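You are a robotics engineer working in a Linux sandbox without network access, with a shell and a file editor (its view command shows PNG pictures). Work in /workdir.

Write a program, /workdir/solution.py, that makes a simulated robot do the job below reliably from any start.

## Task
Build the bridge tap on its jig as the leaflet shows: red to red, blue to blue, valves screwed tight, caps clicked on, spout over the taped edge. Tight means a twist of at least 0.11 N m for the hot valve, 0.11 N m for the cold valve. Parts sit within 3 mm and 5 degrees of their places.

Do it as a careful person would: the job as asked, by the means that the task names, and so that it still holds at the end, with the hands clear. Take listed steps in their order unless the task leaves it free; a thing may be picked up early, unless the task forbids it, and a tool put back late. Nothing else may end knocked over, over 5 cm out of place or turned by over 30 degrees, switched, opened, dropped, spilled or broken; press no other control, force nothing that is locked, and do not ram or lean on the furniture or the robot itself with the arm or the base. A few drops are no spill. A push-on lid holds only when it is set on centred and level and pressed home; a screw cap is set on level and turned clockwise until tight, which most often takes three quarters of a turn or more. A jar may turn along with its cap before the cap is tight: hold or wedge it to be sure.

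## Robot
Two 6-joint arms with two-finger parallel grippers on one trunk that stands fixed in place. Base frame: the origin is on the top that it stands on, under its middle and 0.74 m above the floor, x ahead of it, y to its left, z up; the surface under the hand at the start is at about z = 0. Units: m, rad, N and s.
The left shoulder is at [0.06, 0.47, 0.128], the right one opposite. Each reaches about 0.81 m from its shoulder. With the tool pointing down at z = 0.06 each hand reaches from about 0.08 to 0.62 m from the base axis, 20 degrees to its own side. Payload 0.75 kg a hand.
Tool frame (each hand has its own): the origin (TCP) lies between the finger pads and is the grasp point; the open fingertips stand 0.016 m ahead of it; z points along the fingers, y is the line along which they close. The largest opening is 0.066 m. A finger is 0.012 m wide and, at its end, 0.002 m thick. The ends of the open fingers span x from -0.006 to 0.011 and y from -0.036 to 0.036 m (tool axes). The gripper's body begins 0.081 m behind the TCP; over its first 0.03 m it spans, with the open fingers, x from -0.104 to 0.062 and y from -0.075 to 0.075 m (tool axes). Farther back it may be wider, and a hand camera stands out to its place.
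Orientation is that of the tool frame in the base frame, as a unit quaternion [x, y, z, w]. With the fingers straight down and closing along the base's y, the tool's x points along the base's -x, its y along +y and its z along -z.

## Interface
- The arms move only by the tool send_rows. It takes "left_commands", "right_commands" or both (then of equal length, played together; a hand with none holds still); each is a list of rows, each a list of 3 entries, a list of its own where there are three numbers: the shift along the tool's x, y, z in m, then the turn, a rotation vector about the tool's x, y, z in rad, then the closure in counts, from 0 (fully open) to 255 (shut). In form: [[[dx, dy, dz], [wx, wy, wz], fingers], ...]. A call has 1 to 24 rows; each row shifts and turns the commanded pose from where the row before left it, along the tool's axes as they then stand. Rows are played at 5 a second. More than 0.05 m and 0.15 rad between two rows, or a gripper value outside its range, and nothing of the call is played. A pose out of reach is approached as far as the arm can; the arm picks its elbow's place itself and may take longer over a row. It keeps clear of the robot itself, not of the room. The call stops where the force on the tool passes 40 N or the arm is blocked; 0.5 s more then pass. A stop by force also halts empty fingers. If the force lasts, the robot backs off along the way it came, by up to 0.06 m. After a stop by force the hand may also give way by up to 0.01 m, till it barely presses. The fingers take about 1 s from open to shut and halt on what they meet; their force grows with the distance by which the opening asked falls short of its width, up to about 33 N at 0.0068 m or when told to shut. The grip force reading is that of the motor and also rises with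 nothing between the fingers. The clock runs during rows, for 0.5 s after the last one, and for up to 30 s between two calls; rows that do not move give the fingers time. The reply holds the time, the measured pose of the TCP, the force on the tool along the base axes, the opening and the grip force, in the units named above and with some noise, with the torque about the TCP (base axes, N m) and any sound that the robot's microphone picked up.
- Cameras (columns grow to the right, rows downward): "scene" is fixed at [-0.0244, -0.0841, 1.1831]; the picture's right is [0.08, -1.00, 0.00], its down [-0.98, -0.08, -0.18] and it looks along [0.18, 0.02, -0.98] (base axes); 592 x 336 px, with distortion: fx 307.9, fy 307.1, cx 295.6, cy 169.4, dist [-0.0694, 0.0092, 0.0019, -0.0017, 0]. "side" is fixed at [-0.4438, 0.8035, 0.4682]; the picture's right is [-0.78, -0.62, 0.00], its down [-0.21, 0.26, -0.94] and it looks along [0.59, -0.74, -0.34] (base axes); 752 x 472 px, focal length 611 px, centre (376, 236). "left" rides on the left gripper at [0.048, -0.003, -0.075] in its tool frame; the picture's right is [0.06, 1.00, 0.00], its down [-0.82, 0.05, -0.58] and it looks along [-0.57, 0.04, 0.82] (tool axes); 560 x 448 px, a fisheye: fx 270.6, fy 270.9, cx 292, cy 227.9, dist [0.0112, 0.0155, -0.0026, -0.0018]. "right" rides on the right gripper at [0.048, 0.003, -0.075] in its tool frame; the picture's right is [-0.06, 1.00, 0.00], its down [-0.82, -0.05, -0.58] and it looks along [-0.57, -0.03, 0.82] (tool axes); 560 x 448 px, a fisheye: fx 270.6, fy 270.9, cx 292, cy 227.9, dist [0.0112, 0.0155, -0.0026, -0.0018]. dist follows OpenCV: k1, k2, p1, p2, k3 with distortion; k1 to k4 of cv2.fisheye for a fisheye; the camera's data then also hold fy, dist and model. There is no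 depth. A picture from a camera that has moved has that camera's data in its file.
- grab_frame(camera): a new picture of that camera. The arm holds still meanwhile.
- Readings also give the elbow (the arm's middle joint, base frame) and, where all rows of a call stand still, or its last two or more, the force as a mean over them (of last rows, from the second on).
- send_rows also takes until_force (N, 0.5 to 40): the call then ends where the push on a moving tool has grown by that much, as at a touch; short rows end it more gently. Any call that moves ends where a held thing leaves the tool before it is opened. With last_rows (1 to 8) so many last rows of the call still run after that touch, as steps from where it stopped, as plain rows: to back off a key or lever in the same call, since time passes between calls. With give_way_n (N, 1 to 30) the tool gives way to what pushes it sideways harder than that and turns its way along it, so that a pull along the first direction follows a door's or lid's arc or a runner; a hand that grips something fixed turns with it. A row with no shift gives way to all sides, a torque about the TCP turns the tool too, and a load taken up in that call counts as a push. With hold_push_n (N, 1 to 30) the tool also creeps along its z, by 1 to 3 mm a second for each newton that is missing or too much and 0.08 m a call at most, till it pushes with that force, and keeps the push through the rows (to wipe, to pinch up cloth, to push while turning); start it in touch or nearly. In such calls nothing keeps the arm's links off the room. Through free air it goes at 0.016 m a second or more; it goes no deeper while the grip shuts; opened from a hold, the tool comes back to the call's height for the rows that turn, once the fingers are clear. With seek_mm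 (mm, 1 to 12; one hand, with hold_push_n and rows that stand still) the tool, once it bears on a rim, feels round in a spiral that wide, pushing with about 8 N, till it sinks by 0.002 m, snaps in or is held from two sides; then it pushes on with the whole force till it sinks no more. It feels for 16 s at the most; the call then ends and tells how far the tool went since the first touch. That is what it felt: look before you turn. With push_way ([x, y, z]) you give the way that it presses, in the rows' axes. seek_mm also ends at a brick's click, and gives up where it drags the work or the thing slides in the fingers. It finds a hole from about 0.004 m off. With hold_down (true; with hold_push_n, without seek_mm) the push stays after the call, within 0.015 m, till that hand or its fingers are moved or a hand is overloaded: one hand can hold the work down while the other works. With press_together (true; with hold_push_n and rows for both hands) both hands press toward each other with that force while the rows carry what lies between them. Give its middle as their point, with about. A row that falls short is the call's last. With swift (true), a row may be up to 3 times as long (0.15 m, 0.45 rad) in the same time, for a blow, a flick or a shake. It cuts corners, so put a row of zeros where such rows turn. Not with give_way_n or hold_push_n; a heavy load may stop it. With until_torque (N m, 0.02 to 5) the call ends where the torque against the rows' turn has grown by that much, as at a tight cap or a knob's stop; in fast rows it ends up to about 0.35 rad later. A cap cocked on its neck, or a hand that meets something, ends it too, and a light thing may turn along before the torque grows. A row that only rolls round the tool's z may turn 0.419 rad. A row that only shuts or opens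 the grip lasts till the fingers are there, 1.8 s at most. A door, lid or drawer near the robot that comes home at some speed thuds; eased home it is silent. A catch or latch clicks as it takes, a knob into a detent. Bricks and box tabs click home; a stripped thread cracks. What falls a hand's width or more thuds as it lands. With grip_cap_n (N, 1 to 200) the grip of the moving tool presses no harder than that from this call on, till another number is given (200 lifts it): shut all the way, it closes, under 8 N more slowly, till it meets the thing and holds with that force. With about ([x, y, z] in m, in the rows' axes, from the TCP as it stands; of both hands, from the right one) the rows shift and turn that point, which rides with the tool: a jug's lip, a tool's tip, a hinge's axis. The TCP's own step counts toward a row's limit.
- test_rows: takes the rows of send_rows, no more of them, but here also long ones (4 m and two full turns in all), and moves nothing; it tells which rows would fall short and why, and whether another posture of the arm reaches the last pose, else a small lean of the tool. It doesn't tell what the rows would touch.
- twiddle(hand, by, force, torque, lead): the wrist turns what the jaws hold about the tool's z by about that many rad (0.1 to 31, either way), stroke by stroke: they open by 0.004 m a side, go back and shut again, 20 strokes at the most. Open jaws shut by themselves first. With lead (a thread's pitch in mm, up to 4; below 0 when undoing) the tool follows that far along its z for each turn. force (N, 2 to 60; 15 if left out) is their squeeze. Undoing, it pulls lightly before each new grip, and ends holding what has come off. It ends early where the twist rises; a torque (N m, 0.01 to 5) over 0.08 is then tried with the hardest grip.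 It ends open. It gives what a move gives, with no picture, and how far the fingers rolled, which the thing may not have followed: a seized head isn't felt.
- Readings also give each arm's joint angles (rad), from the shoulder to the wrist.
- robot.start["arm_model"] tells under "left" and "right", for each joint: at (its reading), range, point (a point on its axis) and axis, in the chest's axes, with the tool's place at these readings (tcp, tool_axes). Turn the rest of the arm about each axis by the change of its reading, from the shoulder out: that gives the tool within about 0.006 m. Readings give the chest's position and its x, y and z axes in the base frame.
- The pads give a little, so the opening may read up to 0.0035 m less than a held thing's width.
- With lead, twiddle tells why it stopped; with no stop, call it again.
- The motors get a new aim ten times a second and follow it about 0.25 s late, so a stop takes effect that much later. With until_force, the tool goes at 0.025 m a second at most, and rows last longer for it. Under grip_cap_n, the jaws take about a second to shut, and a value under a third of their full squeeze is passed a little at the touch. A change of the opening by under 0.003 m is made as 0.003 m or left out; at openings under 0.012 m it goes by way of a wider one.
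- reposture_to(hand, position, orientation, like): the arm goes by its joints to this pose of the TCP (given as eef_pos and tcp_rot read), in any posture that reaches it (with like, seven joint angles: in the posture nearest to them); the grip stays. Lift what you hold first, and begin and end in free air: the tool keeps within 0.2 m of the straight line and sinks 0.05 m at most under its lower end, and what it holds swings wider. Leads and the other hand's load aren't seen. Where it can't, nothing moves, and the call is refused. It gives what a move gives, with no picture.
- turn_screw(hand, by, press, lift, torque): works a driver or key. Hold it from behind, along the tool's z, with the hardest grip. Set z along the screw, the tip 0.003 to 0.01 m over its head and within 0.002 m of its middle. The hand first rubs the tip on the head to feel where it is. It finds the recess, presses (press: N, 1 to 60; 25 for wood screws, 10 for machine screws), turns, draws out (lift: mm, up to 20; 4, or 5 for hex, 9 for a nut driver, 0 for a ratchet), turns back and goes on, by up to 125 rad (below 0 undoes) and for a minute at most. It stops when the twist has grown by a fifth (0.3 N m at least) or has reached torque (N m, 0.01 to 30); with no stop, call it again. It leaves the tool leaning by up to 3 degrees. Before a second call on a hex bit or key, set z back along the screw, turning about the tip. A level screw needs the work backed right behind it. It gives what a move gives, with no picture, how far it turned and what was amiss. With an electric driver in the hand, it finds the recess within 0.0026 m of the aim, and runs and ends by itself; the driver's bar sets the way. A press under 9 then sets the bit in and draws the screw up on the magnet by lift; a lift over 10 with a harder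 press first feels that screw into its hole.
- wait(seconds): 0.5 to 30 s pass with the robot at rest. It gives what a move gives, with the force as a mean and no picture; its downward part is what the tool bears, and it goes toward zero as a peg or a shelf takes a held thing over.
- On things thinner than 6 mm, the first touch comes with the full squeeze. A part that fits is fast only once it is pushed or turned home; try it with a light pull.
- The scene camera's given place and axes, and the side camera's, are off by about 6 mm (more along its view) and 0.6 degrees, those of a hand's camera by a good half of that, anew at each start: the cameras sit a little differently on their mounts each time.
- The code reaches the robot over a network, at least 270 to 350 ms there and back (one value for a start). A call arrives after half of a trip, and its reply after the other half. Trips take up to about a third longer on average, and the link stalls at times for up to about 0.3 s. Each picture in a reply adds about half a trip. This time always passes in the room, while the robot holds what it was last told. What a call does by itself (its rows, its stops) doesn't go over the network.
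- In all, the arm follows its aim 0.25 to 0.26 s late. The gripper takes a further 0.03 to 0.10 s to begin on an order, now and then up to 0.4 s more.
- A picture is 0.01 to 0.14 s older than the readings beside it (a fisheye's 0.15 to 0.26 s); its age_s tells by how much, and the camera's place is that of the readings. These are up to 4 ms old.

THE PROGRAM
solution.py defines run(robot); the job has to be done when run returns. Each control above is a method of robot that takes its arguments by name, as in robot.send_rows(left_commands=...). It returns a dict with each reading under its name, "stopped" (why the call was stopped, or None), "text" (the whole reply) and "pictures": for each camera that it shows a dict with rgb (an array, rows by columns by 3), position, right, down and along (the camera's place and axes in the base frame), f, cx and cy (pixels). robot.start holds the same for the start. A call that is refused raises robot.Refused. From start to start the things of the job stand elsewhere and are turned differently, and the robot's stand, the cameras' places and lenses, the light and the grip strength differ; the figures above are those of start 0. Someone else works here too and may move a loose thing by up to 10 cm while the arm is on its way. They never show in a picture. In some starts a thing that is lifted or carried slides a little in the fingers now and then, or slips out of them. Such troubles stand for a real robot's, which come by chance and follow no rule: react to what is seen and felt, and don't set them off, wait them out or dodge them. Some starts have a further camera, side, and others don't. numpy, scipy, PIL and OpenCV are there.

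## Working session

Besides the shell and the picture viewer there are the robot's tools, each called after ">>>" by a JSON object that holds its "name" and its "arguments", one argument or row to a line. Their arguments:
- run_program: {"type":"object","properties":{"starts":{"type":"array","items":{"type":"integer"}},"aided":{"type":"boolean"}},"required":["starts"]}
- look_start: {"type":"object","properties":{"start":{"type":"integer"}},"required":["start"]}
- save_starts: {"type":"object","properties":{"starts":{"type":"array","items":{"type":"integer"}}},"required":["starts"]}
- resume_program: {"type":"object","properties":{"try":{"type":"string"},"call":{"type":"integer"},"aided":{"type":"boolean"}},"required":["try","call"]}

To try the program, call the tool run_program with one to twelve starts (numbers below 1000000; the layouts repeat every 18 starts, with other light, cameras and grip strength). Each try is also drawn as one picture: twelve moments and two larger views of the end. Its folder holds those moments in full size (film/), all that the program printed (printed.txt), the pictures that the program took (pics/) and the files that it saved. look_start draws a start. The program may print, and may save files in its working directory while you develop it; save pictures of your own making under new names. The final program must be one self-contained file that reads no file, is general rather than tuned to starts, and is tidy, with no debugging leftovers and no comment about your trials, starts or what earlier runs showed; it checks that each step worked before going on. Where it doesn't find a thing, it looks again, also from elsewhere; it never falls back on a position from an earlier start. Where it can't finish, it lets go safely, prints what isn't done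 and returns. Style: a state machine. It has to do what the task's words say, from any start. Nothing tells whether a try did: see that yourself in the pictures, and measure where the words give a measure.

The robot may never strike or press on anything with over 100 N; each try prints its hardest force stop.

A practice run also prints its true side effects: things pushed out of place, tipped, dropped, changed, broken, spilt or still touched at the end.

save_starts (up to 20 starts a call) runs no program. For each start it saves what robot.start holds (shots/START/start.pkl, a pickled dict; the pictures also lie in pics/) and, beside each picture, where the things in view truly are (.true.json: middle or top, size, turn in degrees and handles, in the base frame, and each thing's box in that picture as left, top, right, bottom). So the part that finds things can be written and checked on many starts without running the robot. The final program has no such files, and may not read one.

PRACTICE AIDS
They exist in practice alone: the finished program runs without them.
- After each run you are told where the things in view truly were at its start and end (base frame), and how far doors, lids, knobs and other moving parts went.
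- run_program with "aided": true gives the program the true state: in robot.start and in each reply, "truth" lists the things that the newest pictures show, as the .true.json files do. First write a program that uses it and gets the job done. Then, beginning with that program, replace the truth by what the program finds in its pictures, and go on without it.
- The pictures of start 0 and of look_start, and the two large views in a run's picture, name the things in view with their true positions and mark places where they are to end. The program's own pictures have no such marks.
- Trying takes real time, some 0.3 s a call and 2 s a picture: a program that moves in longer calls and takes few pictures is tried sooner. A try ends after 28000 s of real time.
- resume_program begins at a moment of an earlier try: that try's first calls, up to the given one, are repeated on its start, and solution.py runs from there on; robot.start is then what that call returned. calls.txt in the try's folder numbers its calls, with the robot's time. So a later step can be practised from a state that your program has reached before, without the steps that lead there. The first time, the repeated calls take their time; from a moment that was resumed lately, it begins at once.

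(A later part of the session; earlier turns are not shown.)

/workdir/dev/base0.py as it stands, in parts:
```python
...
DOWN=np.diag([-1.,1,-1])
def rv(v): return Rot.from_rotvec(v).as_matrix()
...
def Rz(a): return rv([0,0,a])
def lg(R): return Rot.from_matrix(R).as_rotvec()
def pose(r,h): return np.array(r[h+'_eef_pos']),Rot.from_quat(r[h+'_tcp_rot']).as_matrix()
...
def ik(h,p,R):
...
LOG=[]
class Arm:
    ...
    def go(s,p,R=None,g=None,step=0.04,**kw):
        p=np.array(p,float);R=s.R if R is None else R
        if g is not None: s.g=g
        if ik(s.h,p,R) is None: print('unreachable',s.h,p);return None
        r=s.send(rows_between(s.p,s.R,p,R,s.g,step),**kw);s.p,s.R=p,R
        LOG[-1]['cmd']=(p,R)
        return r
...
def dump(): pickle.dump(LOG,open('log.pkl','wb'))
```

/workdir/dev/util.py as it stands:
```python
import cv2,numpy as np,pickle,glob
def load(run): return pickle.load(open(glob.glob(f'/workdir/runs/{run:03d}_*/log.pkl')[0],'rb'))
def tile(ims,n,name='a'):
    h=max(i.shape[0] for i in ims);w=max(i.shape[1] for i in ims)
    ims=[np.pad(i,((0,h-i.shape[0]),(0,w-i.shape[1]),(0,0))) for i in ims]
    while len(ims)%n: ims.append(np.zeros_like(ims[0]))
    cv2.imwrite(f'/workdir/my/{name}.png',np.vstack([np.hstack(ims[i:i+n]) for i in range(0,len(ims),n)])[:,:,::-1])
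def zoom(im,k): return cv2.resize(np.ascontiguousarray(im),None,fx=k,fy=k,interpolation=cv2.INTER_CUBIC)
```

View /workdir/my/a.png

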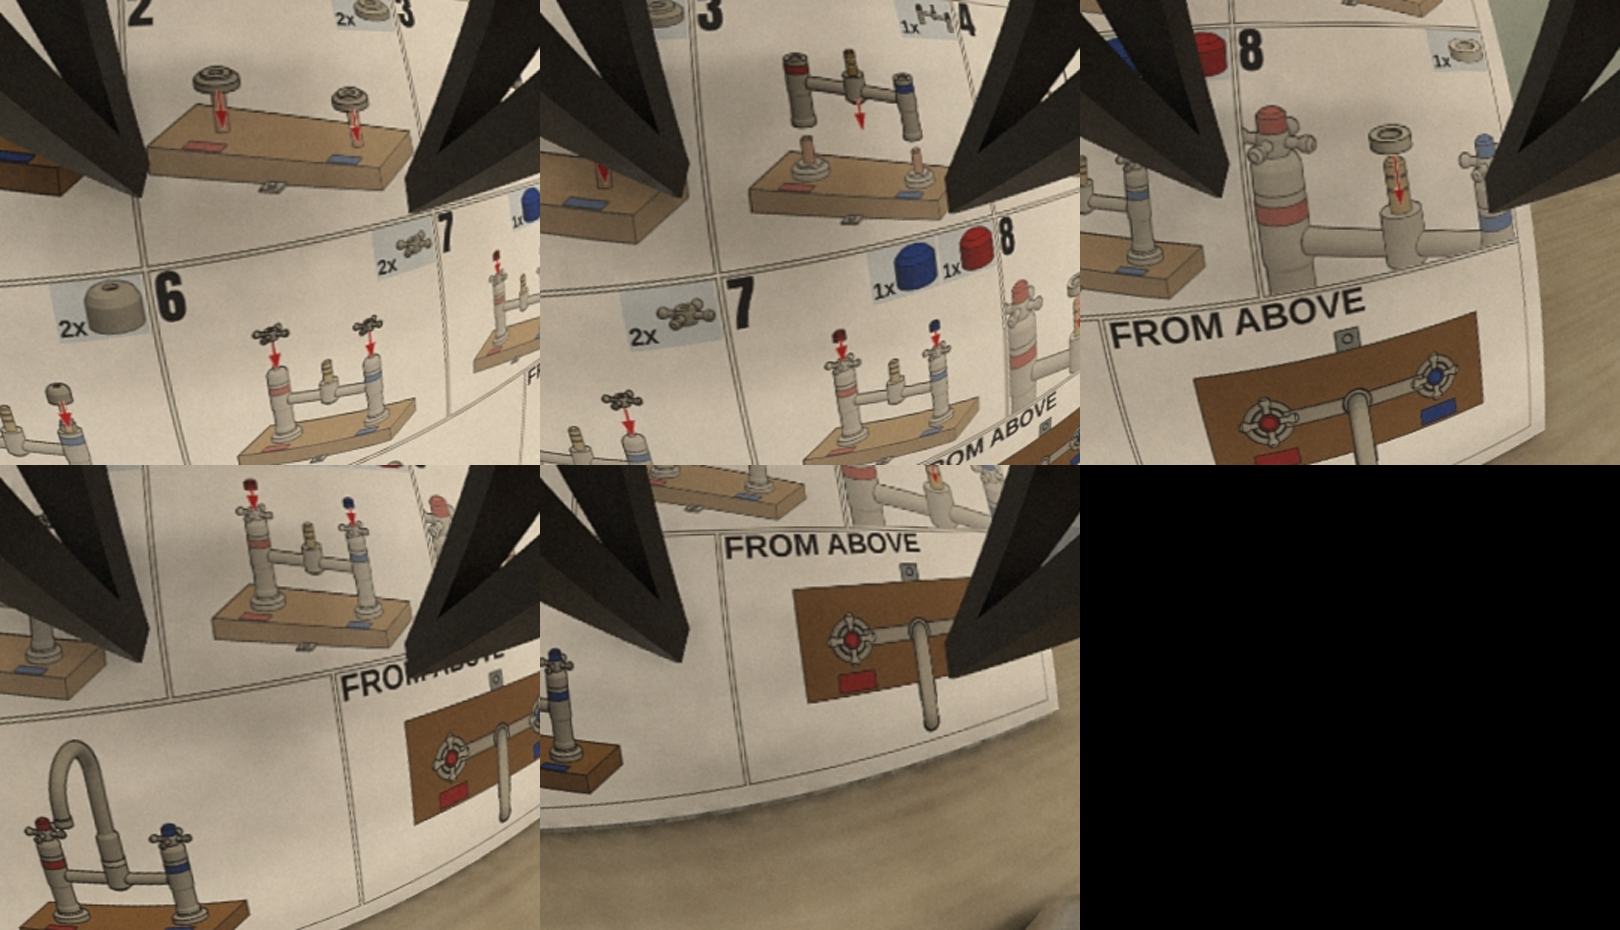

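View /workdir/my/b.png

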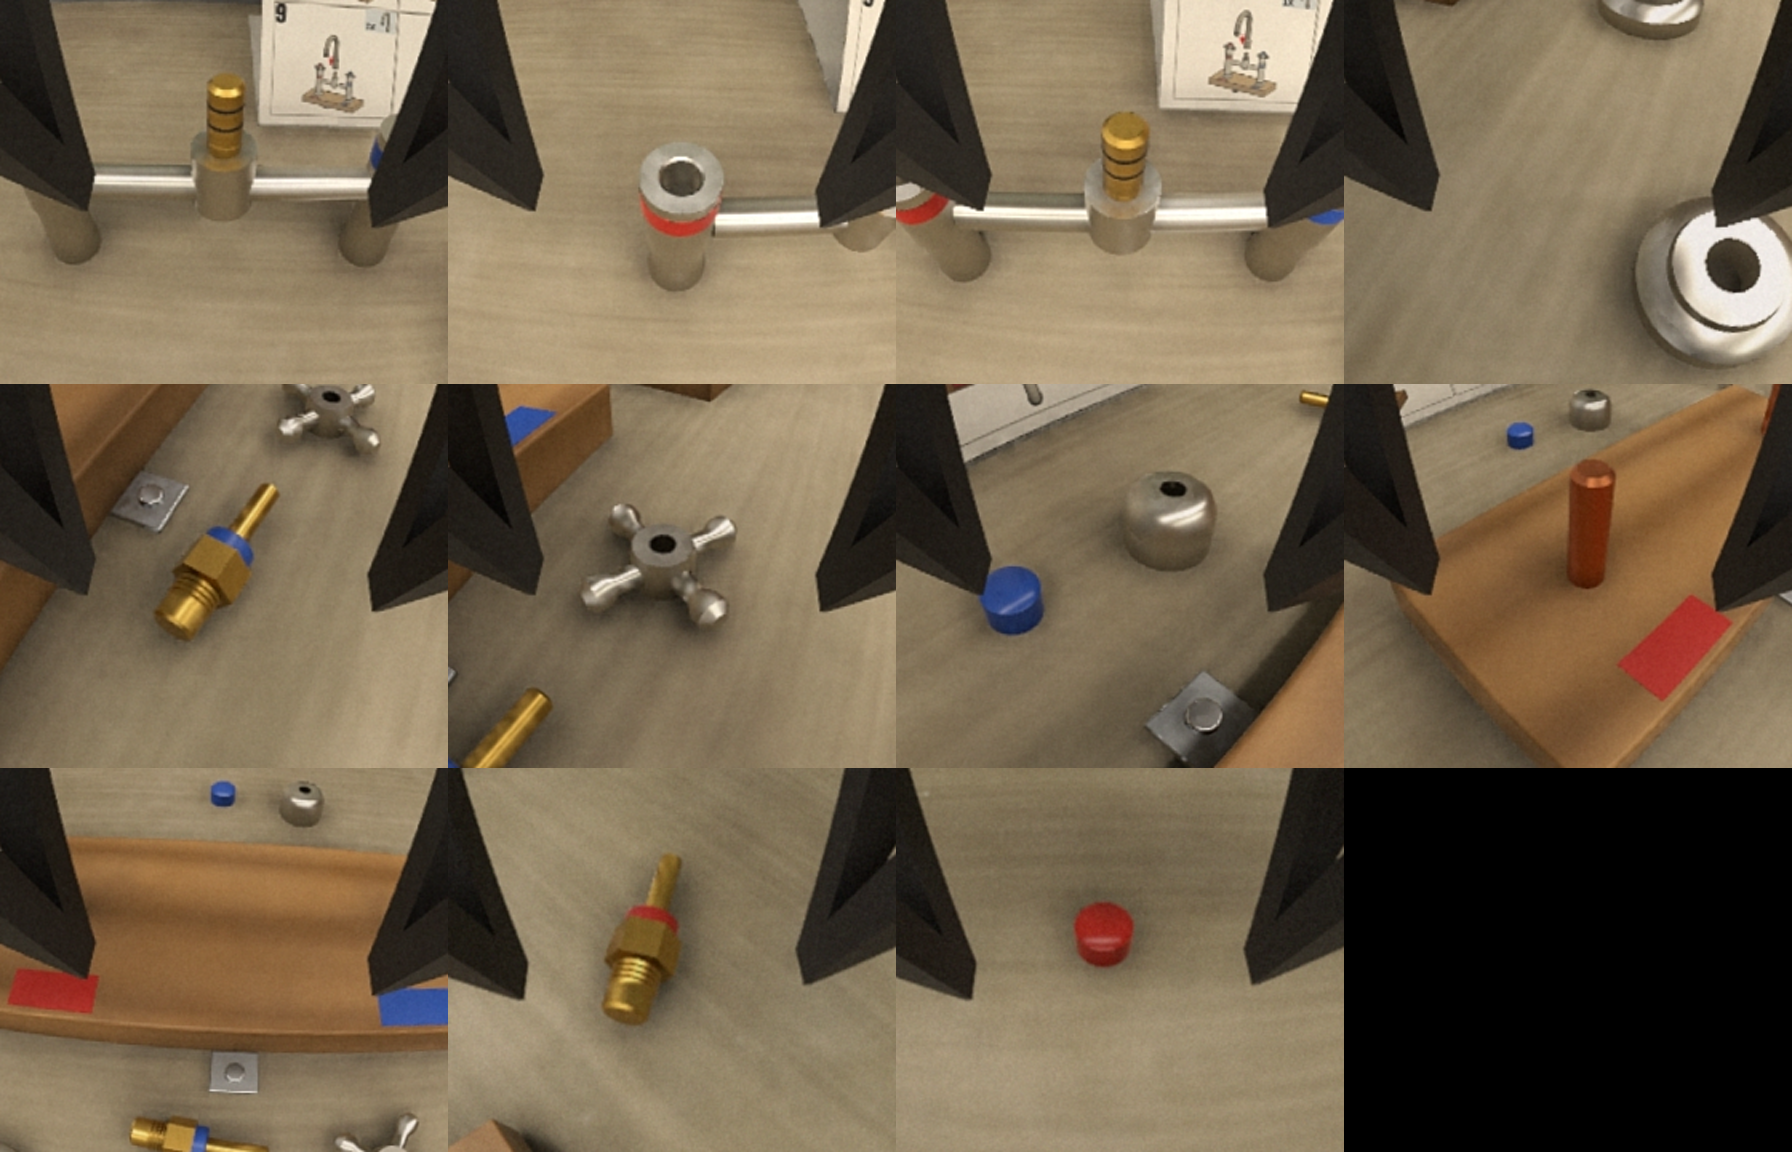

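```bash
cd /workdir; cat dev/base0.py > solution.py; cat >> solution.py <<'E'
def run(robot):
    t0=time.time();print('start',t0)
    L=Arm(robot,'left');A=Arm(robot,'right')
    L.go([0.3,0.45,0.3],DOWN)
    A.go([0.28,-0.2,0.28],DOWN)
    c=np.array([0.27,-0.05,0.2]);R=Rz(1.0)@DOWN
    A.go(c,R)
    for ax in range(3):
        for k in [1,2,3,4,5,6,5,4,3,2,1,0,-1,-2,-3,-4,-5,-6,-4,-2,0]:
            A.go(c+np.eye(3)[ax]*k*(0.001 if ax<2 else 0.003),R)
    for i in range(3):
        r=robot.wait(seconds=2);LOG.append(dict(h='right',r=r,cmd=(A.p,A.R),tag='wait'))
    for ax in range(3):
        for k in [1,2,3,2,1,0,-1,-2,-3,0]:
            A.go(c,R@rv(np.eye(3)[ax]*k*0.015))
    dump();print('end',time.time(),time.time()-t0)
E
```

```text
(no output)
```

>>> {"name": "run_program", "arguments": {
  "starts": [1,2,4]
}}

```text
start 1: the program ran to its end; ended at 108 s after 99 calls; force stops 0; side effects: none; picture: runs/004_start1/film.png
truly, at the start (base frame, m): tap body middle [0.278, 0.263, 0.061], turned -105.0 degrees; base flange middle [0.094, 0.309, 0.008], turned -166.0 degrees; valve shroud middle [0.379, -0.091, 0.012], turned -111.0 degrees; cross handle middle [0.023, -0.287, 0.008], turned -113.0 degrees; base flange middle [0.11, 0.228, 0.008], turned 43.0 degrees; valve shroud middle [0.403, 0.275, 0.012], turned -37.0 degrees; cross handle middle [0.169, -0.352, 0.008], turned -167.0 degrees; bearing ring middle [0.015, 0.127, 0.005], turned -149.0 degrees; swan-neck spout middle [0.312, -0.395, 0.116], turned -90.0 degrees; hot valve middle [0.367, -0.17, 0.01], turned -177.0 degrees; red index cap middle [0.134, 0.035, 0.007], turned 23.0 degrees; cold valve middle [0.423, -0.485, 0.01], turned 175.0 degrees; blue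 index cap middle [0.139, -0.287, 0.007], turned 44.0 degrees; parts board middle [0.33, -0.34, 0.025], turned -90.0 degrees; mug middle [0.6, -0.65, 0.048], turned -160.0 degrees
truly, at the end (base frame, m): tap body middle [0.278, 0.263, 0.061], turned -105.0 degrees; base flange middle [0.094, 0.309, 0.008], turned -166.0 degrees; valve shroud middle [0.379, -0.091, 0.012], turned -111.0 degrees; cross handle middle [0.023, -0.287, 0.008], turned -113.0 degrees; base flange middle [0.11, 0.228, 0.008], turned 43.0 degrees; valve shroud middle [0.403, 0.275, 0.012], turned -37.0 degrees; cross handle middle [0.169, -0.352, 0.008], turned -167.0 degrees; bearing ring middle [0.015, 0.127, 0.005], turned -149.0 degrees; swan-neck spout middle [0.312, -0.395, 0.116], turned -90.0 degrees; hot valve middle [0.367, -0.17, 0.01], turned -177.0 degrees; red index cap middle [0.134, 0.035, 0.007], turned 23.0 degrees; cold valve middle [0.423, -0.485, 0.01], turned 175.0 degrees; blue index cap middle [0.139, -0.287, 0.007], turned 44.0 degrees; leaflet middle [0.557, -0.021, 0.133], turned -92.0 degrees; parts board middle [0.33, -0.34, 0.025], turned -90.0 degrees
start 1798589736.730619
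end 1798589818.8714201 82.14080166816711

start 2: the program ran to its end; ended at 114 s after 99 calls; force stops 0; side effects: none; picture: runs/004_start2/film.png
truly, at the start (base frame, m): tap body middle [0.299, 0.418, 0.061], turned 7.0 degrees; base flange middle [0.149, 0.098, 0.008], turned 16.0 degrees; valve shroud middle [0.393, 0.205, 0.012], turned -146.0 degrees; cross handle middle [0.328, -0.259, 0.008], turned 163.0 degrees; base flange middle [0.228, 0.306, 0.008], turned 111.0 degrees; valve shroud middle [0.473, 0.037, 0.012], turned -166.0 degrees; cross handle middle [0.181, -0.323, 0.008], turned 11.0 degrees; bearing ring middle [0.053, -0.069, 0.005], turned 114.0 degrees; swan-neck spout middle [0.482, -0.342, 0.116], turned -100.0 degrees; hot valve middle [0.476, -0.048, 0.01], turned -101.0 degrees; red index cap middle [0.238, 0.014, 0.007], turned -167.0 degrees; cold valve middle [0.236, -0.092, 0.01], turned -114.0 degrees; blue index cap middle [0.2, -0.246, 0.007], turned -78.0 degrees; parts board middle [0.51, -0.291, 0.025], turned -100.0 degrees; leaflet middle [0.637, 0.172, 0.133], turned -98.0 degrees
truly, at the end (base frame, m): tap body middle [0.299, 0.418, 0.061], turned 7.0 degrees; base flange middle [0.149, 0.098, 0.008], turned 16.0 degrees; valve shroud middle [0.393, 0.205, 0.012], turned -146.0 degrees; cross handle middle [0.328, -0.259, 0.008], turned 163.0 degrees; base flange middle [0.228, 0.306, 0.008], turned 111.0 degrees; valve shroud middle [0.473, 0.037, 0.012], turned -166.0 degrees; cross handle middle [0.181, -0.323, 0.008], turned 11.0 degrees; bearing ring middle [0.053, -0.069, 0.005], turned 114.0 degrees; swan-neck spout middle [0.482, -0.342, 0.116], turned -100.0 degrees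; hot valve middle [0.476, -0.048, 0.01], turned -101.0 degrees; red index cap middle [0.238, 0.014, 0.007], turned -167.0 degrees; cold valve middle [0.236, -0.092, 0.01], turned -114.0 degrees; blue index cap middle [0.2, -0.246, 0.007], turned -78.0 degrees; parts board middle [0.51, -0.291, 0.025], turned -100.0 degrees; leaflet middle [0.637, 0.172, 0.133], turned -98.0 degrees
start 1798589737.0283802
end 1798589820.2002525 83.17187309265137

start 4: the program ran to its end; ended at 112 s after 99 calls; force stops 0; side effects: none; picture: runs/004_start4/film.png
truly, at the start (base frame, m): tap body middle [0.305, 0.384, 0.061], turned -97.0 degrees; base flange middle [-0.018, 0.186, 0.008], turned -119.0 degrees; valve shroud middle [0.143, -0.003, 0.012], turned -143.0 degrees; cross handle middle [0.221, -0.193, 0.008], turned 163.0 degrees; base flange middle [0.411, 0.173, 0.008], turned 45.0 degrees; valve shroud middle [0.084, 0.118, 0.012], turned 130.0 degrees; cross handle middle [0.211, -0.318, 0.008], turned -24.0 degrees; bearing ring middle [0.403, 0.271, 0.005], turned 90.0 degrees; swan-neck spout middle [0.382, -0.29, 0.116], turned -94.0 degrees; hot valve middle [0.52, -0.307, 0.01], turned -166.0 degrees; red index cap middle [0.445, 0.024, 0.007], turned -148.0 degrees; cold valve middle [0.403, -0.065, 0.01], turned 111.0 degrees; blue index cap middle [0.046, -0.087, 0.007], turned -146.0 degrees; parts board middle [0.404, -0.236, 0.025], turned -94.0 degrees; leaflet middle [0.583, 0.193, 0.133], turned -90.0 degrees
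truly, at the end (base frame, m): tap body middle [0.305, 0.384, 0.061], turned -97.0 degrees; base flange middle [-0.018, 0.186, 0.008], turned -119.0 degrees; valve shroud middle [0.143, -0.003, 0.012], turned -143.0 degrees; cross handle middle [0.221, -0.193, 0.008], turned 163.0 degrees; base flange middle [0.411, 0.173, 0.008], turned 45.0 degrees; valve shroud middle [0.084, 0.118, 0.012], turned 130.0 degrees; cross handle middle [0.211, -0.318, 0.008], turned -24.0 degrees; bearing ring middle [0.403, 0.271, 0.005], turned 90.0 degrees; swan-neck spout middle [0.382, -0.29, 0.116], turned -94.0 degrees; hot valve middle [0.52, -0.307, 0.01], turned -166.0 degrees; red index cap middle [0.445, 0.024, 0.007], turned -148.0 degrees; cold valve middle [0.403, -0.065, 0.01], turned 111.0 degrees; blue index cap middle [0.046, -0.087, 0.007], turned -146.0 degrees; parts board middle [0.404, -0.236, 0.025], turned -94.0 degrees; leaflet middle [0.583, 0.193, 0.133], turned -90.0 degrees
start 1798589736.7210345
end 1798589819.581589 82.86055493354797
```

```bash
cd /workdir; ls runs
```

```text
002_start0
003_start0
004_start1
004_start2
004_start4
```

```bash
cd /workdir/dev; python3 - <<'E'
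from util import *
from base0 import *
import pickle
for s in (1,2):
  Lg=pickle.load(open(f'../runs/004_start{s}/log.pkl','rb'))
  c=np.array([0.27,-0.05,0.2]);R0=Rz(1.0)@DOWN
  np.set_printoptions(precision=1,suppress=True,linewidth=200,floatmode='fixed')
  for i,l in enumerate(Lg[2:]):
    if s==2 and not (42<i<66): continue
    p,R=pose(l['r'],'right');cp,cR=l['cmd']
    qc=ik('right',cp,cR);qm=ik('right',p,R)
    print((cp-c)*1e3,(p-c)*1e3,np.degrees(lg(R0.T@cR)),np.degrees(lg(R0.T@R)),'dq',np.round((qc-qm)*1e3).astype(int),l['r']['right_contact_force'])
E
```

```text
[0.0 0.0 0.0] [-0.1 -4.1 -2.5] [0.0 0.0 0.0] [0.8 0.7 0.8] dq [ -2   5 -16  12  -3 -15] [-1.4, -4.1, -1.0]
[1.0 0.0 0.0] [ 0.3 -1.8 -2.5] [0.0 0.0 0.0] [0.8 0.4 0.3] dq [ -5   1 -10  13   0 -10] [-2.3, -4.8, -1.1]
[2.0 0.0 0.0] [ 0.7 -1.7 -2.7] [0.0 0.0 0.0] [0.6 0.5 0.1] dq [ -5   1 -11  10   0  -6] [-2.3, -3.6, -1.8]
[3.0 0.0 0.0] [ 1.5 -1.3 -2.1] [0.0 0.0 0.0] [0.5 0.4 0.1] dq [-5  1 -9  9 -1 -6] [-2.9, -4.9, -1.8]
[4.0 0.0 0.0] [ 2.6 -0.8 -2.4] [0.0 0.0 0.0] [0.5 0.4 0.1] dq [-6 -1 -7  9 -1 -6] [-3.2, -4.8, -2.1]
[5.0 0.0 0.0] [ 3.2 -0.2 -1.9] [0.0 0.0 0.0] [0.6 0.2 0.1] dq [-7  1 -8  9  3 -8] [-3.3, -5.0, -1.5]
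[6.0 0.0 0.0] [ 4.1 -0.5 -1.9] [0.0 0.0 0.0] [0.6 0.2 0.1] dq [ -7   3 -10   9   4  -8] [-2.6, -3.5, -1.3]
[5.0 0.0 0.0] [ 4.3 -0.5 -2.2] [0.0 0.0 0.0] [0.6 0.2 0.1] dq [-5  0 -8  9  4 -5] [-2.7, -4.6, -2.2]
[4.0 0.0 0.0] [ 4.4 -0.4 -2.1] [0.0 0.0 0.0] [0.6 0.2 0.1] dq [-3 -2 -4  9  2 -3] [-1.2, -3.1, -2.1]
[3.0 0.0 0.0] [ 4.5 -0.3 -2.2] [0.0 0.0 0.0] [0.6 0.2 0.1] dq [-1 -4  0  9  1 -1] [-0.5, -0.3, 1.1]
[2.0 0.0 0.0] [ 4.2 -0.2 -2.3] [0.0 0.0 0.0] [0.6 0.3 0.1] dq [ 0 -8  5 10 -4  0] [-0.6, -3.1, -0.8]
[1.0 0.0 0.0] [ 3.8  0.0 -2.4] [0.0 0.0 0.0] [0.6 0.3 0.1] dq [  1 -10   8  10  -5   1] [1.3, 1.4, 0.3]
[0.0 0.0 0.0] [ 3.3  0.3 -2.7] [0.0 0.0 0.0] [0.6 0.3 0.1] dq [  2 -12  10  10  -5   1] [1.9, 1.6, 2.2]
[-1.0  0.0  0.0] [ 2.2 -0.6 -4.6] [0.0 0.0 0.0] [0.5 0.7 0.1] dq [  3 -13   5   8  -5   3] [2.5, 2.7, 1.9]
[-2.0  0.0  0.0] [ 0.6  0.0 -5.2] [0.0 0.0 0.0] [0.7 0.8 0.1] dq [  0 -16   8  11  -7   0] [1.3, 1.7, 1.2]
[-3.0  0.0  0.0] [-0.1 -0.3 -6.4] [0.0 0.0 0.0] [0.7 0.9 0.1] dq [  2 -17   5  10  -5   1] [0.7, 2.8, 1.9]
[-4.0  0.0  0.0] [-0.6 -0.1 -6.6] [0.0 0.0 0.0] [0.7 0.9 0.1] dq [  2 -18   6  10  -5   2] [1.4, 2.0, 1.7]
[-5.0  0.0  0.0] [-1.9 -0.5 -8.8] [0.0 0.0 0.0] [0.7 1.2 0.1] dq [  2 -19   1   9  -3   2] [1.3, 3.0, 1.6]
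[-6.0  0.0  0.0] [-3.4  0.0 -8.7] [0.0 0.0 0.0] [0.7 1.3 0.1] dq [  1 -23   6  10  -8   0] [2.1, 3.0, 2.7]
[-4.0  0.0  0.0] [-3.5 -0.1 -8.8] [0.0 0.0 0.0] [0.7 1.3 0.1] dq [ -3 -18  -1  10  -5  -4] [0.5, -0.9, -0.1]
[-2.0  0.0  0.0] [-2.4 -0.4 -8.8] [0.0 0.0 0.0] [0.7 1.2 0.1] dq [ -4 -14  -8   9   1  -5] [-1.1, -2.3, -0.6]
[0.0 0.0 0.0] [-0.1  0.4 -6.4] [0.0 0.0 0.0] [0.6 0.8 0.1] dq [ -4 -13  -1   9  -2  -5] [-2.9, -4.3, -1.2]
[0.0 1.0 0.0] [ 0.3  0.5 -5.5] [0.0 0.0 0.0] [0.6 0.6 0.1] dq [-3 -7 -8  9  3 -4] [-1.2, -3.8, -3.3]
[0.0 2.0 0.0] [ 1.0  0.9 -3.7] [0.0 0.0 0.0] [0.5 0.4 0.1] dq [-1 -4 -6  9  2 -1] [-2.7, -4.5, -3.0]
[0.0 3.0 0.0] [ 1.3  1.4 -2.1] [0.0 0.0 0.0] [0.7 0.2 0.1] dq [-1  0 -7 11  2 -1] [-2.3, -4.6, -2.1]
[0.0 4.0 0.0] [ 1.6  2.6 -2.6] [0.0 0.0 0.0] [0.7 0.2 0.1] dq [ 0 -1 -7 11  3 -1] [-2.8, -5.8, -1.8]
[0.0 5.0 0.0] [ 1.7  3.4 -2.1] [0.0 0.0 0.0] [0.7 0.2 0.1] dq [ 0 -1 -6 11  1  0] [-2.2, -5.1, -1.7]
[0.0 6.0 0.0] [ 1.9  4.8 -2.3] [0.0 0.0 0.0] [0.7 0.2 0.1] dq [ 0 -3 -3 11  1  0] [-2.2, -4.8, -2.8]
[0.0 5.0 0.0] [ 1.9  5.0 -2.2] [0.0 0.0 0.0] [0.7 0.2 0.1] dq [-1 -7  4 11 -2 -1] [-0.7, -3.3, -0.7]
[0.0 4.0 0.0] [ 1.8  4.9 -2.4] [0.0 0.0 0.0] [0.7 0.2 0.1] dq [ -2 -10   8  11  -3  -2] [0.3, 1.9, 2.2]
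[0.0 3.0 0.0] [ 1.4  4.4 -4.0] [0.0 0.0 0.0] [0.7 0.4 0.1] dq [ -3 -13   8  11  -2  -4] [0.3, 2.4, 0.7]
[0.0 2.0 0.0] [ 0.8  3.0 -6.3] [0.0 0.0 0.0] [0.8 0.9 0.1] dq [ -5 -17   6  13  -5  -5] [1.6, 2.4, 1.1]
[0.0 1.0 0.0] [ 0.7  2.7 -7.3] [0.0 0.0 0.0] [0.8 1.0 0.1] dq [ -5 -21   8  12  -6  -6] [1.9, 3.1, 1.6]
[0.0 0.0 0.0] [ 0.4  2.0 -9.2] [0.0 0.0 0.0] [0.8 1.4 0.1] dq [ -6 -27  12  12 -10  -7] [0.6, 3.8, 0.7]
[ 0.0 -1.0  0.0] [  0.0   1.2 -10.4] [0.0 0.0 0.0] [0.8 1.5 0.1] dq [ -7 -28   9  10  -8  -7] [2.2, 4.7, 2.2]
[ 0.0 -2.0  0.0] [  0.3   0.8 -11.8] [0.0 0.0 0.0] [0.9 1.5 0.1] dq [ -7 -31  10  12  -6  -8] [2.7, 4.3, 1.2]
[ 0.0 -3.0  0.0] [  0.6  -0.7 -13.9] [0.0 0.0 0.0] [1.0 1.8 0.1] dq [ -7 -34   7  13  -6  -7] [2.1, 4.8, 1.6]
[ 0.0 -4.0  0.0] [  0.5  -0.9 -15.2] [0.0 0.0 0.0] [0.8 2.0 0.2] dq [ -7 -40  11  11  -8  -9] [2.8, 6.1, 1.3]
[ 0.0 -5.0  0.0] [  1.0  -2.3 -16.1] [0.0 0.0 0.0] [0.9 2.2 0.2] dq [ -6 -41  10  11  -9  -8] [2.4, 6.6, 0.8]
[ 0.0 -6.0  0.0] [  1.0  -2.4 -16.9] [0.0 0.0 0.0] [0.9 2.2 0.2] dq [ -6 -44  13  11  -8  -9] [2.3, 5.1, 1.2]
[ 0.0 -4.0  0.0] [  1.1  -2.5 -16.8] [0.0 0.0 0.0] [0.9 2.2 0.2] dq [ -4 -37   2  11  -4  -7] [0.8, 2.6, -0.8]
[ 0.0 -2.0  0.0] [  1.1  -2.7 -16.0] [0.0 0.0 0.0] [0.8 2.0 0.2] dq [ -2 -27 -12  11   2  -4] [0.7, -0.9, -2.1]
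[0.0 0.0 0.0] [  1.8  -0.1 -11.5] [0.0 0.0 0.0] [0.8 1.4 0.2] dq [ -1 -21  -5  12   1  -4] [-1.2, -2.2, -1.6]
[0.0 0.0 3.0] [ 1.3  0.3 -8.8] [0.0 0.0 0.0] [0.8 1.4 0.1] dq [ -3 -22  -6  12   2  -3] [-0.4, -2.6, -1.5]
[0.0 0.0 6.0] [ 1.4  0.1 -5.2] [0.0 0.0 0.0] [0.8 1.2 0.1] dq [ -2 -18  -9  11   5  -3] [-0.9, -2.9, -2.3]
[0.0 0.0 9.0] [ 1.4  0.3 -1.5] [0.0 0.0 0.0] [0.8 1.2 0.1] dq [ -2 -19  -5  11   2  -3] [-0.6, -2.9, -2.7]
[ 0.0  0.0 12.0] [1.3 0.2 2.7] [0.0 0.0 0.0] [0.8 1.1 0.2] dq [ -3 -17  -4  12   1  -5] [-1.7, -3.1, -2.8]
[ 0.0  0.0 15.0] [1.5 0.8 8.7] [0.0 0.0 0.0] [0.8 0.7 0.2] dq [ -3 -15   2  13  -1  -5] [-2.0, -3.3, -2.3]
[ 0.0  0.0 18.0] [ 1.4  0.5 11.5] [0.0 0.0 0.0] [0.8 0.7 0.2] dq [ -3 -13  -1  13   1  -5] [-1.5, -4.1, -2.1]
[ 0.0  0.0 15.0] [ 1.5  0.8 11.7] [0.0 0.0 0.0] [0.8 0.7 0.2] dq [ -3 -16  14  13 -12  -5] [1.4, 2.4, 2.0]
[ 0.0  0.0 12.0] [1.4 1.4 8.2] [0.0 0.0 0.0] [0.8 0.6 0.1] dq [ -4 -17  13  14  -9  -4] [2.1, 1.9, 2.3]
[0.0 0.0 9.0] [1.4 1.3 4.1] [0.0 0.0 0.0] [0.7 0.8 0.1] dq [ -3 -19  13  11  -9  -3] [0.9, 2.9, 1.6]
[0.0 0.0 6.0] [1.4 1.6 1.8] [0.0 0.0 0.0] [0.7 0.8 0.1] dq [ -4 -20  17  11 -13  -4] [2.0, 2.2, 2.8]
[0.0 0.0 3.0] [ 1.4  1.8 -2.3] [0.0 0.0 0.0] [0.7 0.8 0.1] dq [ -4 -20  14  11  -9  -4] [1.0, 2.4, 1.8]
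[0.0 0.0 0.0] [ 1.3  1.1 -7.7] [0.0 0.0 0.0] [0.8 1.0 0.1] dq [ -4 -20   5  12  -3  -4] [1.8, 3.3, 1.7]
[ 0.0  0.0 -3.0] [  1.3   1.3 -10.2] [0.0 0.0 0.0] [0.8 1.0 0.1] dq [ -4 -21   8  12  -6  -4] [2.5, 4.0, 1.1]
[ 0.0  0.0 -6.0] [  1.5   1.6 -12.5] [0.0 0.0 0.0] [0.8 1.0 0.1] dq [ -4 -22  13  12  -9  -4] [1.2, 2.7, 0.7]
[ 0.0  0.0 -9.0] [  1.3   1.2 -17.2] [0.0 0.0 0.0] [0.8 1.1 0.1] dq [ -4 -23   8  12  -6  -5] [1.2, 3.2, 1.5]
[  0.0   0.0 -12.0] [  1.4   1.3 -19.3] [0.0 0.0 0.0] [0.8 1.1 0.1] dq [ -4 -23  12  12 -10  -5] [1.2, 3.6, 2.4]
[  0.0   0.0 -15.0] [  1.2   1.2 -22.8] [0.0 0.0 0.0] [0.8 1.1 0.1] dq [ -4 -23  10  12  -8  -5] [2.9, 3.0, 1.3]
[  0.0   0.0 -18.0] [  1.1   1.4 -26.0] [0.0 0.0 0.0] [0.8 1.1 0.1] dq [ -4 -24  10  12  -7  -6] [1.4, 3.5, 2.2]
[  0.0   0.0 -12.0] [  0.7   0.5 -24.5] [0.0 0.0 0.0] [0.9 1.3 0.0] dq [ -5 -22  -8  13   6  -5] [-1.3, -2.0, -1.5]
[ 0.0  0.0 -6.0] [  1.0   0.7 -17.0] [0.0 0.0 0.0] [0.9 1.2 0.0] dq [ -5 -21  -4  14   3  -5] [-0.7, -3.1, -1.6]
[0.0 0.0 0.0] [  0.9   0.1 -11.5] [0.0 0.0 0.0] [0.9 1.3 0.1] dq [ -4 -19  -8  13   4  -4] [-1.6, -2.6, -2.3]
[0.0 0.0 0.0] [  1.1   0.7 -10.1] [0.0 0.0 0.0] [0.9 1.2 0.1] dq [ -4 -21  -2  14   0  -5] [-1.3, -2.1, -1.9]
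[0.0 0.0 0.0] [ 1.3  1.0 -9.4] [0.0 0.0 0.0] [0.9 1.0 0.1] dq [ -4 -20   0  13   1  -5] [-1.0, -1.2, -1.4]
[0.0 0.0 0.0] [ 1.4  1.1 -8.9] [0.0 0.0 0.0] [0.8 1.0 0.1] dq [ -3 -20   1  12   1  -4] [-0.3, -1.0, -1.6]
[0.0 0.0 0.0] [ 1.9  0.3 -8.6] [0.9 0.0 0.0] [1.7 1.0 0.1] dq [ -2 -19   1  12  -1  -2] [-0.8, -2.1, -1.7]
[0.0 0.0 0.0] [ 1.5  0.1 -8.3] [ 1.7  0.0 -0.0] [2.3 1.0 0.0] dq [ -1 -17  -2   8   0  -1] [-0.7, -3.8, -2.1]
[0.0 0.0 0.0] [ 1.6  0.4 -6.0] [ 2.6 -0.0  0.0] [ 3.2  0.8 -0.1] dq [ -1 -16   5   9  -5   1] [-0.5, -1.6, -1.5]
[0.0 0.0 0.0] [-0.2  1.2 -6.3] [ 1.7  0.0 -0.0] [ 2.7  0.8 -0.1] dq [ -8 -16   4  15  -4  -6] [-2.4, -3.2, -2.1]
[0.0 0.0 0.0] [ 0.1  1.9 -6.2] [0.9 0.0 0.0] [ 2.2  0.8 -0.1] dq [-11 -19   9  21  -7  -8] [0.7, 2.3, 1.1]
[0.0 0.0 0.0] [ 0.1  1.8 -6.4] [0.0 0.0 0.0] [ 0.9  0.9 -0.2] dq [ -8 -20  10  15  -7  -4] [0.2, 0.5, 0.0]
[0.0 0.0 0.0] [ 0.1  2.0 -8.1] [-0.9 -0.0  0.0] [ 0.3  0.9 -0.1] dq [ -9 -21   6  18  -3  -7] [1.7, 3.3, 2.4]
[0.0 0.0 0.0] [ 0.3  2.1 -8.3] [-1.7 -0.0 -0.0] [-0.8  1.0 -0.1] dq [ -7 -22   7  14  -4  -5] [1.2, 2.5, 1.4]
[0.0 0.0 0.0] [ 0.2  2.3 -8.6] [-2.6  0.0  0.0] [-1.5  1.0 -0.1] dq [ -9 -23   8  18  -4  -7] [0.7, 2.5, 0.7]
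[0.0 0.0 0.0] [ 2.5  1.0 -8.4] [0.0 0.0 0.0] [ 0.6  0.8 -0.1] dq [  0 -19   2   9   1   2] [0.1, 0.2, 1.0]
[0.0 0.0 0.0] [ 1.6 -0.6 -3.8] [-0.0  0.9  0.0] [0.7 1.2 0.0] dq [-1 -5 -5 11  3 -1] [-1.8, -5.2, -2.1]
[0.0 0.0 0.0] [ 1.7 -0.2 -2.4] [-0.0  1.7 -0.0] [0.8 1.9 0.0] dq [-2 -5  0 14  1 -1] [-2.5, -5.6, -2.4]
[0.0 0.0 0.0] [ 1.4 -1.4 -2.2] [-0.0  2.6 -0.0] [0.9 2.6 0.0] dq [ -3   2 -10  16   6  -1] [-3.1, -5.8, -1.9]
[0.0 0.0 0.0] [ 1.8  0.6 -3.8] [-0.0  1.7 -0.0] [ 0.7  2.2 -0.1] dq [ -2 -13   8  12  -5   0] [1.2, 2.9, 2.0]
[0.0 0.0 0.0] [ 1.9  0.9 -5.8] [-0.0  0.9  0.0] [ 0.9  2.2 -0.1] dq [ -3 -26  21  13 -20   0] [1.1, 2.2, 1.2]
[0.0 0.0 0.0] [  2.4   2.1 -14.6] [0.0 0.0 0.0] [ 0.6  1.9 -0.1] dq [ -1 -38  11   8  -7   1] [2.6, 4.4, 2.3]
[0.0 0.0 0.0] [  2.3   2.7 -18.1] [ 0.0 -0.9  0.0] [ 0.8  1.7 -0.1] dq [ -2 -49  16   8 -14   0] [3.0, 6.6, 2.1]
[0.0 0.0 0.0] [  3.0   1.7 -18.0] [ 0.0 -1.7 -0.0] [ 1.0  0.8 -0.1] dq [ -1 -46  12  13 -12   1] [4.0, 5.6, 1.7]
[0.0 0.0 0.0] [  3.0   2.2 -18.0] [ 0.0 -2.6 -0.0] [ 1.0 -0.2  0.1] dq [ -2 -45  11  13  -9  -3] [3.9, 6.5, 1.6]
[0.0 0.0 0.0] [ 0.6  0.0 -7.2] [0.0 0.0 0.0] [0.7 0.6 0.1] dq [ -3 -10  -9  11   6  -4] [-2.7, -4.5, -2.8]
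[0.0 0.0 0.0] [ 0.5  0.3 -5.0] [0.0 0.0 0.9] [0.6 0.5 0.6] dq [-4 -9 -3 10  2  2] [-1.3, -3.1, -1.8]
[0.0 0.0 0.0] [ 0.8  0.1 -4.8] [0.0 0.0 1.7] [0.7 0.5 1.6] dq [ -4 -10  -1  12   0  -1] [-2.2, -4.7, -2.0]
[0.0 0.0 0.0] [ 1.1 -0.5 -4.7] [0.0 0.0 2.6] [0.9 0.5 2.4] dq [-4 -8 -4 15  1  1] [-1.4, -4.1, -1.5]
[0.0 0.0 0.0] [ 0.6 -0.1 -4.6] [0.0 0.0 1.7] [0.9 0.6 2.0] dq [ -4 -10   0  13  -2  -9] [-0.8, -2.7, -1.6]
[0.0 0.0 0.0] [ 1.0 -0.2 -4.5] [0.0 0.0 0.9] [0.9 0.5 1.2] dq [ -4  -9  -2  15   0 -10] [-2.1, -4.2, -2.1]
[0.0 0.0 0.0] [ 0.7  0.0 -4.4] [0.0 0.0 0.0] [0.7 0.6 0.3] dq [ -3 -10   2  11  -4  -8] [-1.4, -3.1, -1.7]
[0.0 0.0 0.0] [ 0.5  0.5 -4.5] [ 0.0  0.0 -0.9] [ 0.7  0.6 -0.7] dq [ -4 -12   4  11  -4  -6] [-1.6, -2.1, -0.2]
[0.0 0.0 0.0] [ 0.9  0.4 -4.4] [ 0.0  0.0 -1.7] [ 0.9  0.6 -1.5] dq [ -5 -12   4  14  -4  -7] [-2.6, -3.8, -1.6]
[0.0 0.0 0.0] [ 1.5  0.2 -4.1] [ 0.0  0.0 -2.6] [ 0.9  0.5 -2.2] dq [ -4 -11   3  15  -2 -10] [-1.4, -3.6, -1.9]
[0.0 0.0 0.0] [ 0.7  0.6 -4.2] [0.0 0.0 0.0] [ 0.6  0.5 -0.4] dq [ -4 -10   2  10  -1   5] [-0.2, 1.0, 1.2]
[0.0 0.0 3.0] [ 1.3  0.1 -3.6] [0.0 0.0 0.0] [0.3 0.8 0.2] dq [  1 -14  -1   4  -1  -2] [-1.7, -3.0, -2.4]
[0.0 0.0 6.0] [1.3 0.4 0.6] [0.0 0.0 0.0] [0.3 0.7 0.2] dq [  1 -12   2   4  -1  -2] [-1.2, -3.6, -1.7]
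[0.0 0.0 9.0] [1.3 0.7 3.6] [0.0 0.0 0.0] [0.2 0.5 0.2] dq [  0 -11  -1   3   2  -2] [-2.0, -3.7, -2.6]
[ 0.0  0.0 12.0] [1.3 0.4 7.5] [0.0 0.0 0.0] [0.2 0.5 0.1] dq [  1 -10   1   3   0   0] [-2.1, -3.5, -2.0]
[ 0.0  0.0 15.0] [ 1.1  0.0 10.2] [0.0 0.0 0.0] [0.3 0.6 0.1] dq [ 0 -9 -2  5  0 -1] [-1.2, -3.5, -2.5]
[ 0.0  0.0 18.0] [ 0.8  0.2 14.2] [0.0 0.0 0.0] [0.3 0.4 0.1] dq [ 0 -7 -2  4  1 -1] [-1.0, -3.0, -2.9]
[ 0.0  0.0 15.0] [ 0.9  0.5 14.4] [0.0 0.0 0.0] [0.2 0.4 0.1] dq [  0  -9  12   3 -10  -1] [-0.7, -1.0, 0.8]
[ 0.0  0.0 12.0] [ 1.7  1.3 13.2] [0.0 0.0 0.0] [0.2 0.1 0.1] dq [  1 -11  21   3 -12   0] [1.9, 2.4, 1.7]
[0.0 0.0 9.0] [1.2 0.9 8.1] [0.0 0.0 0.0] [0.2 0.4 0.1] dq [  0 -11  14   3 -10  -1] [1.1, 3.3, 2.2]
[0.0 0.0 6.0] [1.3 1.1 2.9] [0.0 0.0 0.0] [0.2 0.5 0.1] dq [  0 -13  11   3  -7  -1] [1.4, 2.9, 2.4]
[0.0 0.0 3.0] [ 1.2  0.7 -0.3] [0.0 0.0 0.0] [0.3 0.7 0.1] dq [  0 -14  11   4  -9  -1] [1.2, 3.6, 1.5]
[0.0 0.0 0.0] [ 1.3  1.0 -3.3] [0.0 0.0 0.0] [0.3 0.6 0.1] dq [ -1 -14  11   5  -8  -1] [2.2, 2.0, 2.3]
[ 0.0  0.0 -3.0] [ 1.4  1.3 -6.3] [0.0 0.0 0.0] [0.2 0.5 0.1] dq [  0 -14  12   3  -7  -1] [2.2, 3.4, 1.2]
[ 0.0  0.0 -6.0] [ 1.6  1.2 -8.2] [0.0 0.0 0.0] [0.2 0.5 0.1] dq [  1 -15  16   3 -10   0] [2.4, 3.5, 0.9]
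[ 0.0  0.0 -9.0] [  1.6   1.1 -10.7] [0.0 0.0 0.0] [0.2 0.5 0.1] dq [  1 -14  17   3 -12   0] [1.2, 2.2, 1.2]
[  0.0   0.0 -12.0] [  1.4   1.0 -15.3] [0.0 0.0 0.0] [0.3 0.7 0.1] dq [  0 -16  14   4 -10  -1] [1.7, 3.3, 1.4]
[  0.0   0.0 -15.0] [  1.0   0.7 -19.3] [0.0 0.0 0.0] [0.3 0.8 0.2] dq [ -1 -16  11   4 -10  -3] [1.5, 3.2, 2.5]
[  0.0   0.0 -18.0] [  1.4   1.4 -19.7] [0.0 0.0 0.0] [0.2 0.5 0.2] dq [  0 -15  18   3 -12  -3] [1.0, 2.4, 1.5]
[  0.0   0.0 -12.0] [  0.9   0.6 -17.8] [0.0 0.0 0.0] [0.3 0.8 0.1] dq [ -1 -15   5   4  -4  -2] [-1.2, -2.9, -2.3]
[ 0.0  0.0 -6.0] [  0.7   0.5 -12.2] [0.0 0.0 0.0] [0.3 0.8 0.1] dq [ -1 -14   2   4  -3  -2] [-1.6, -1.3, -2.5]
[0.0 0.0 0.0] [ 0.8  0.7 -5.4] [0.0 0.0 0.0] [0.3 0.7 0.1] dq [ -1 -13   2   4  -2  -2] [-1.1, -3.3, -2.1]
[0.0 0.0 0.0] [ 0.8  0.7 -4.6] [0.0 0.0 0.0] [0.3 0.6 0.1] dq [ -1 -12   3   5  -2  -2] [-1.7, -2.1, -2.7]
[0.0 0.0 0.0] [ 0.9  0.9 -4.1] [0.0 0.0 0.0] [0.3 0.4 0.1] dq [ -1 -10   3   4   0  -2] [-1.3, -2.2, -1.3]
```

```bash
cd /workdir/dev; cat >> util.py <<'E'
def project(pic,P,pos=None,R=None):
    if pos is None: pos=np.array(pic['position']);R=np.array([pic['right'],pic['down'],pic['along']]).T
    c=(np.atleast_2d(P)-pos)@R
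    m=pic.get('model');fy=pic.get('fy',pic['f'])
    if m=='fisheye':
        r=np.hypot(c[:,0],c[:,1]);t=np.arctan2(r,c[:,2]);k=pic['dist'];t2=t*t
        s=t*(1+t2*(k[0]+t2*(k[1]+t2*(k[2]+t2*k[3]))))/np.maximum(r,1e-9);x,y=c[:,0]*s,c[:,1]*s
    else:
        x,y=c[:,0]/c[:,2],c[:,1]/c[:,2]
        if m=='radial':
            k1,k2,p1,p2,k3=pic['dist'];r2=x*x+y*y;g=1+r2*(k1+r2*(k2+r2*k3))
            x,y=x*g+2*p1*x*y+p2*(r2+2*x*x),y*g+p1*(r2+2*y*y)+2*p2*x*y
    return np.stack([pic['f']*x+pic['cx'],fy*y+pic['cy']],1)
E
python3 - <<'E'
from util import *
import json
from scipy.optimize import least_squares
from scipy.spatial.transform import Rotation as Rot
np.set_printoptions(precision=2,suppress=True,linewidth=200)
for s in range(18):
  d=pickle.load(open(f'../shots/{s}/start.pkl','rb'))
  for h in ('left','right','scene'):
    pic=d['pictures'][h]
    T=[t for t in json.load(open(f'../shots/{s}/pics/000_{h}.true.json'))['things'] if 'box' in t and max(t['size'])<0.06 and t['box'][0]>1 and t['box'][1]>1 and t['box'][2]<pic['rgb'].shape[1]-2 and t['box'][3]<pic['rgb'].shape[0]-2]
    if len(T)<2: continue
    P=np.array([t['centre'] for t in T]);U=np.array([[(t['box'][0]+t['box'][2])/2,(t['box'][1]+t['box'][3])/2] for t in T])
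    e=U-project(pic,P)
    print(s,h,len(T),e.mean(0),e.std(0))
E
```

```text
0 left 3 [ 4.61 -2.5 ] [0.07 0.21]
0 right 3 [10.29 -9.83] [1.25 3.76]
0 scene 7 [ 0.06 -4.24] [0.2  0.25]
1 left 2 [ 11.22 -14.64] [0.   4.27]
1 scene 9 [2.63 5.62] [0.55 0.33]
2 left 7 [ 7.11 -9.25] [2.17 3.42]
2 right 3 [ -8.38 -13.43] [1.86 2.76]
2 scene 7 [-0.84  0.1 ] [0.43 0.75]
3 left 5 [-12.02  -7.88] [2.73 4.54]
3 right 3 [10.24 -8.58] [0.69 2.32]
3 scene 9 [-0.98 -4.42] [1.3  0.31]
4 left 5 [11.6  -3.02] [2.26 5.34]
4 right 5 [  2.54 -14.4 ] [2.69 2.64]
4 scene 8 [-1.42  1.33] [1.23 1.1 ]
5 left 4 [-4.1  -9.94] [6.06 5.11]
5 scene 8 [0.24 5.22] [1.11 0.47]
6 left 4 [-3.03  7.54] [4.81 3.92]
6 right 3 [6.49 1.04] [4.23 5.31]
6 scene 9 [-4.82  2.23] [0.14 0.47]
7 left 7 [ 7.17 -5.74] [2.27 7.67]
7 right 3 [2.44 0.77] [3.21 6.67]
7 scene 7 [-2.32 -1.43] [0.15 0.4 ]
8 left 5 [20.4   4.71] [0.24 1.33]
8 right 4 [0.82 1.15] [0.76 0.72]
8 scene 9 [ 2.65 -1.71] [0.53 1.02]
9 left 4 [2.72 2.09] [2.3  5.34]
9 right 4 [-0.5   5.65] [6.04 7.33]
9 scene 9 [-4.67  3.16] [0.61 1.13]
10 left 4 [ 6.28 -4.72] [4.32 4.87]
10 right 5 [ 1.75 10.05] [4.08 4.48]
10 scene 8 [-0.97  0.  ] [1.22 0.52]
11 scene 9 [2.73 2.97] [0.22 0.35]
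12 left 2 [-9.42  4.25] [0.99 1.17]
12 right 3 [-23.07  -6.34] [0.65 6.  ]
12 scene 7 [0.43 1.03] [0.31 0.42]
13 left 7 [-0.99  5.77] [1.02 2.02]
13 right 4 [-3.93 -3.08] [1.28 1.  ]
13 scene 9 [-4.29  3.04] [0.91 0.9 ]
14 left 5 [ 1.81 -1.49] [ 4.99 11.06]
14 right 3 [-0.02 -5.93] [ 6.09 13.08]
14 scene 8 [ 1.63 -0.74] [0.74 0.38]
15 left 2 [ 2.71 -0.78] [2.24 0.79]
15 right 3 [-0.14  3.01] [1.93 3.49]
15 scene 9 [1.44 0.38] [0.21 0.47]
16 left 8 [ 4.88 12.69] [5.38 8.25]
16 right 7 [-19.69   5.72] [2.97 5.64]
16 scene 8 [1.49 2.56] [0.48 0.33]
17 left 3 [13.92  1.27] [1.74 2.3 ]
17 right 2 [10.62 -4.85] [0.83 1.29]
17 scene 7 [-1.01 -1.23] [0.45 0.45]
```

```bash
cd /workdir/dev; python3 - <<'E'
from util import *
ims=[]
for s,h in [(2,'left'),(4,'left'),(7,'left'),(10,'left'),(13,'right'),(16,'right'),(9,'left'),(15,'right'),(5,'left')]:
  d=pickle.load(open(f'../shots/{s}/start.pkl','rb'));ims.append(d['pictures'][h]['rgb'][::-1,::-1][100:])
tile(ims,3)
E
```

```text
(no output)
```

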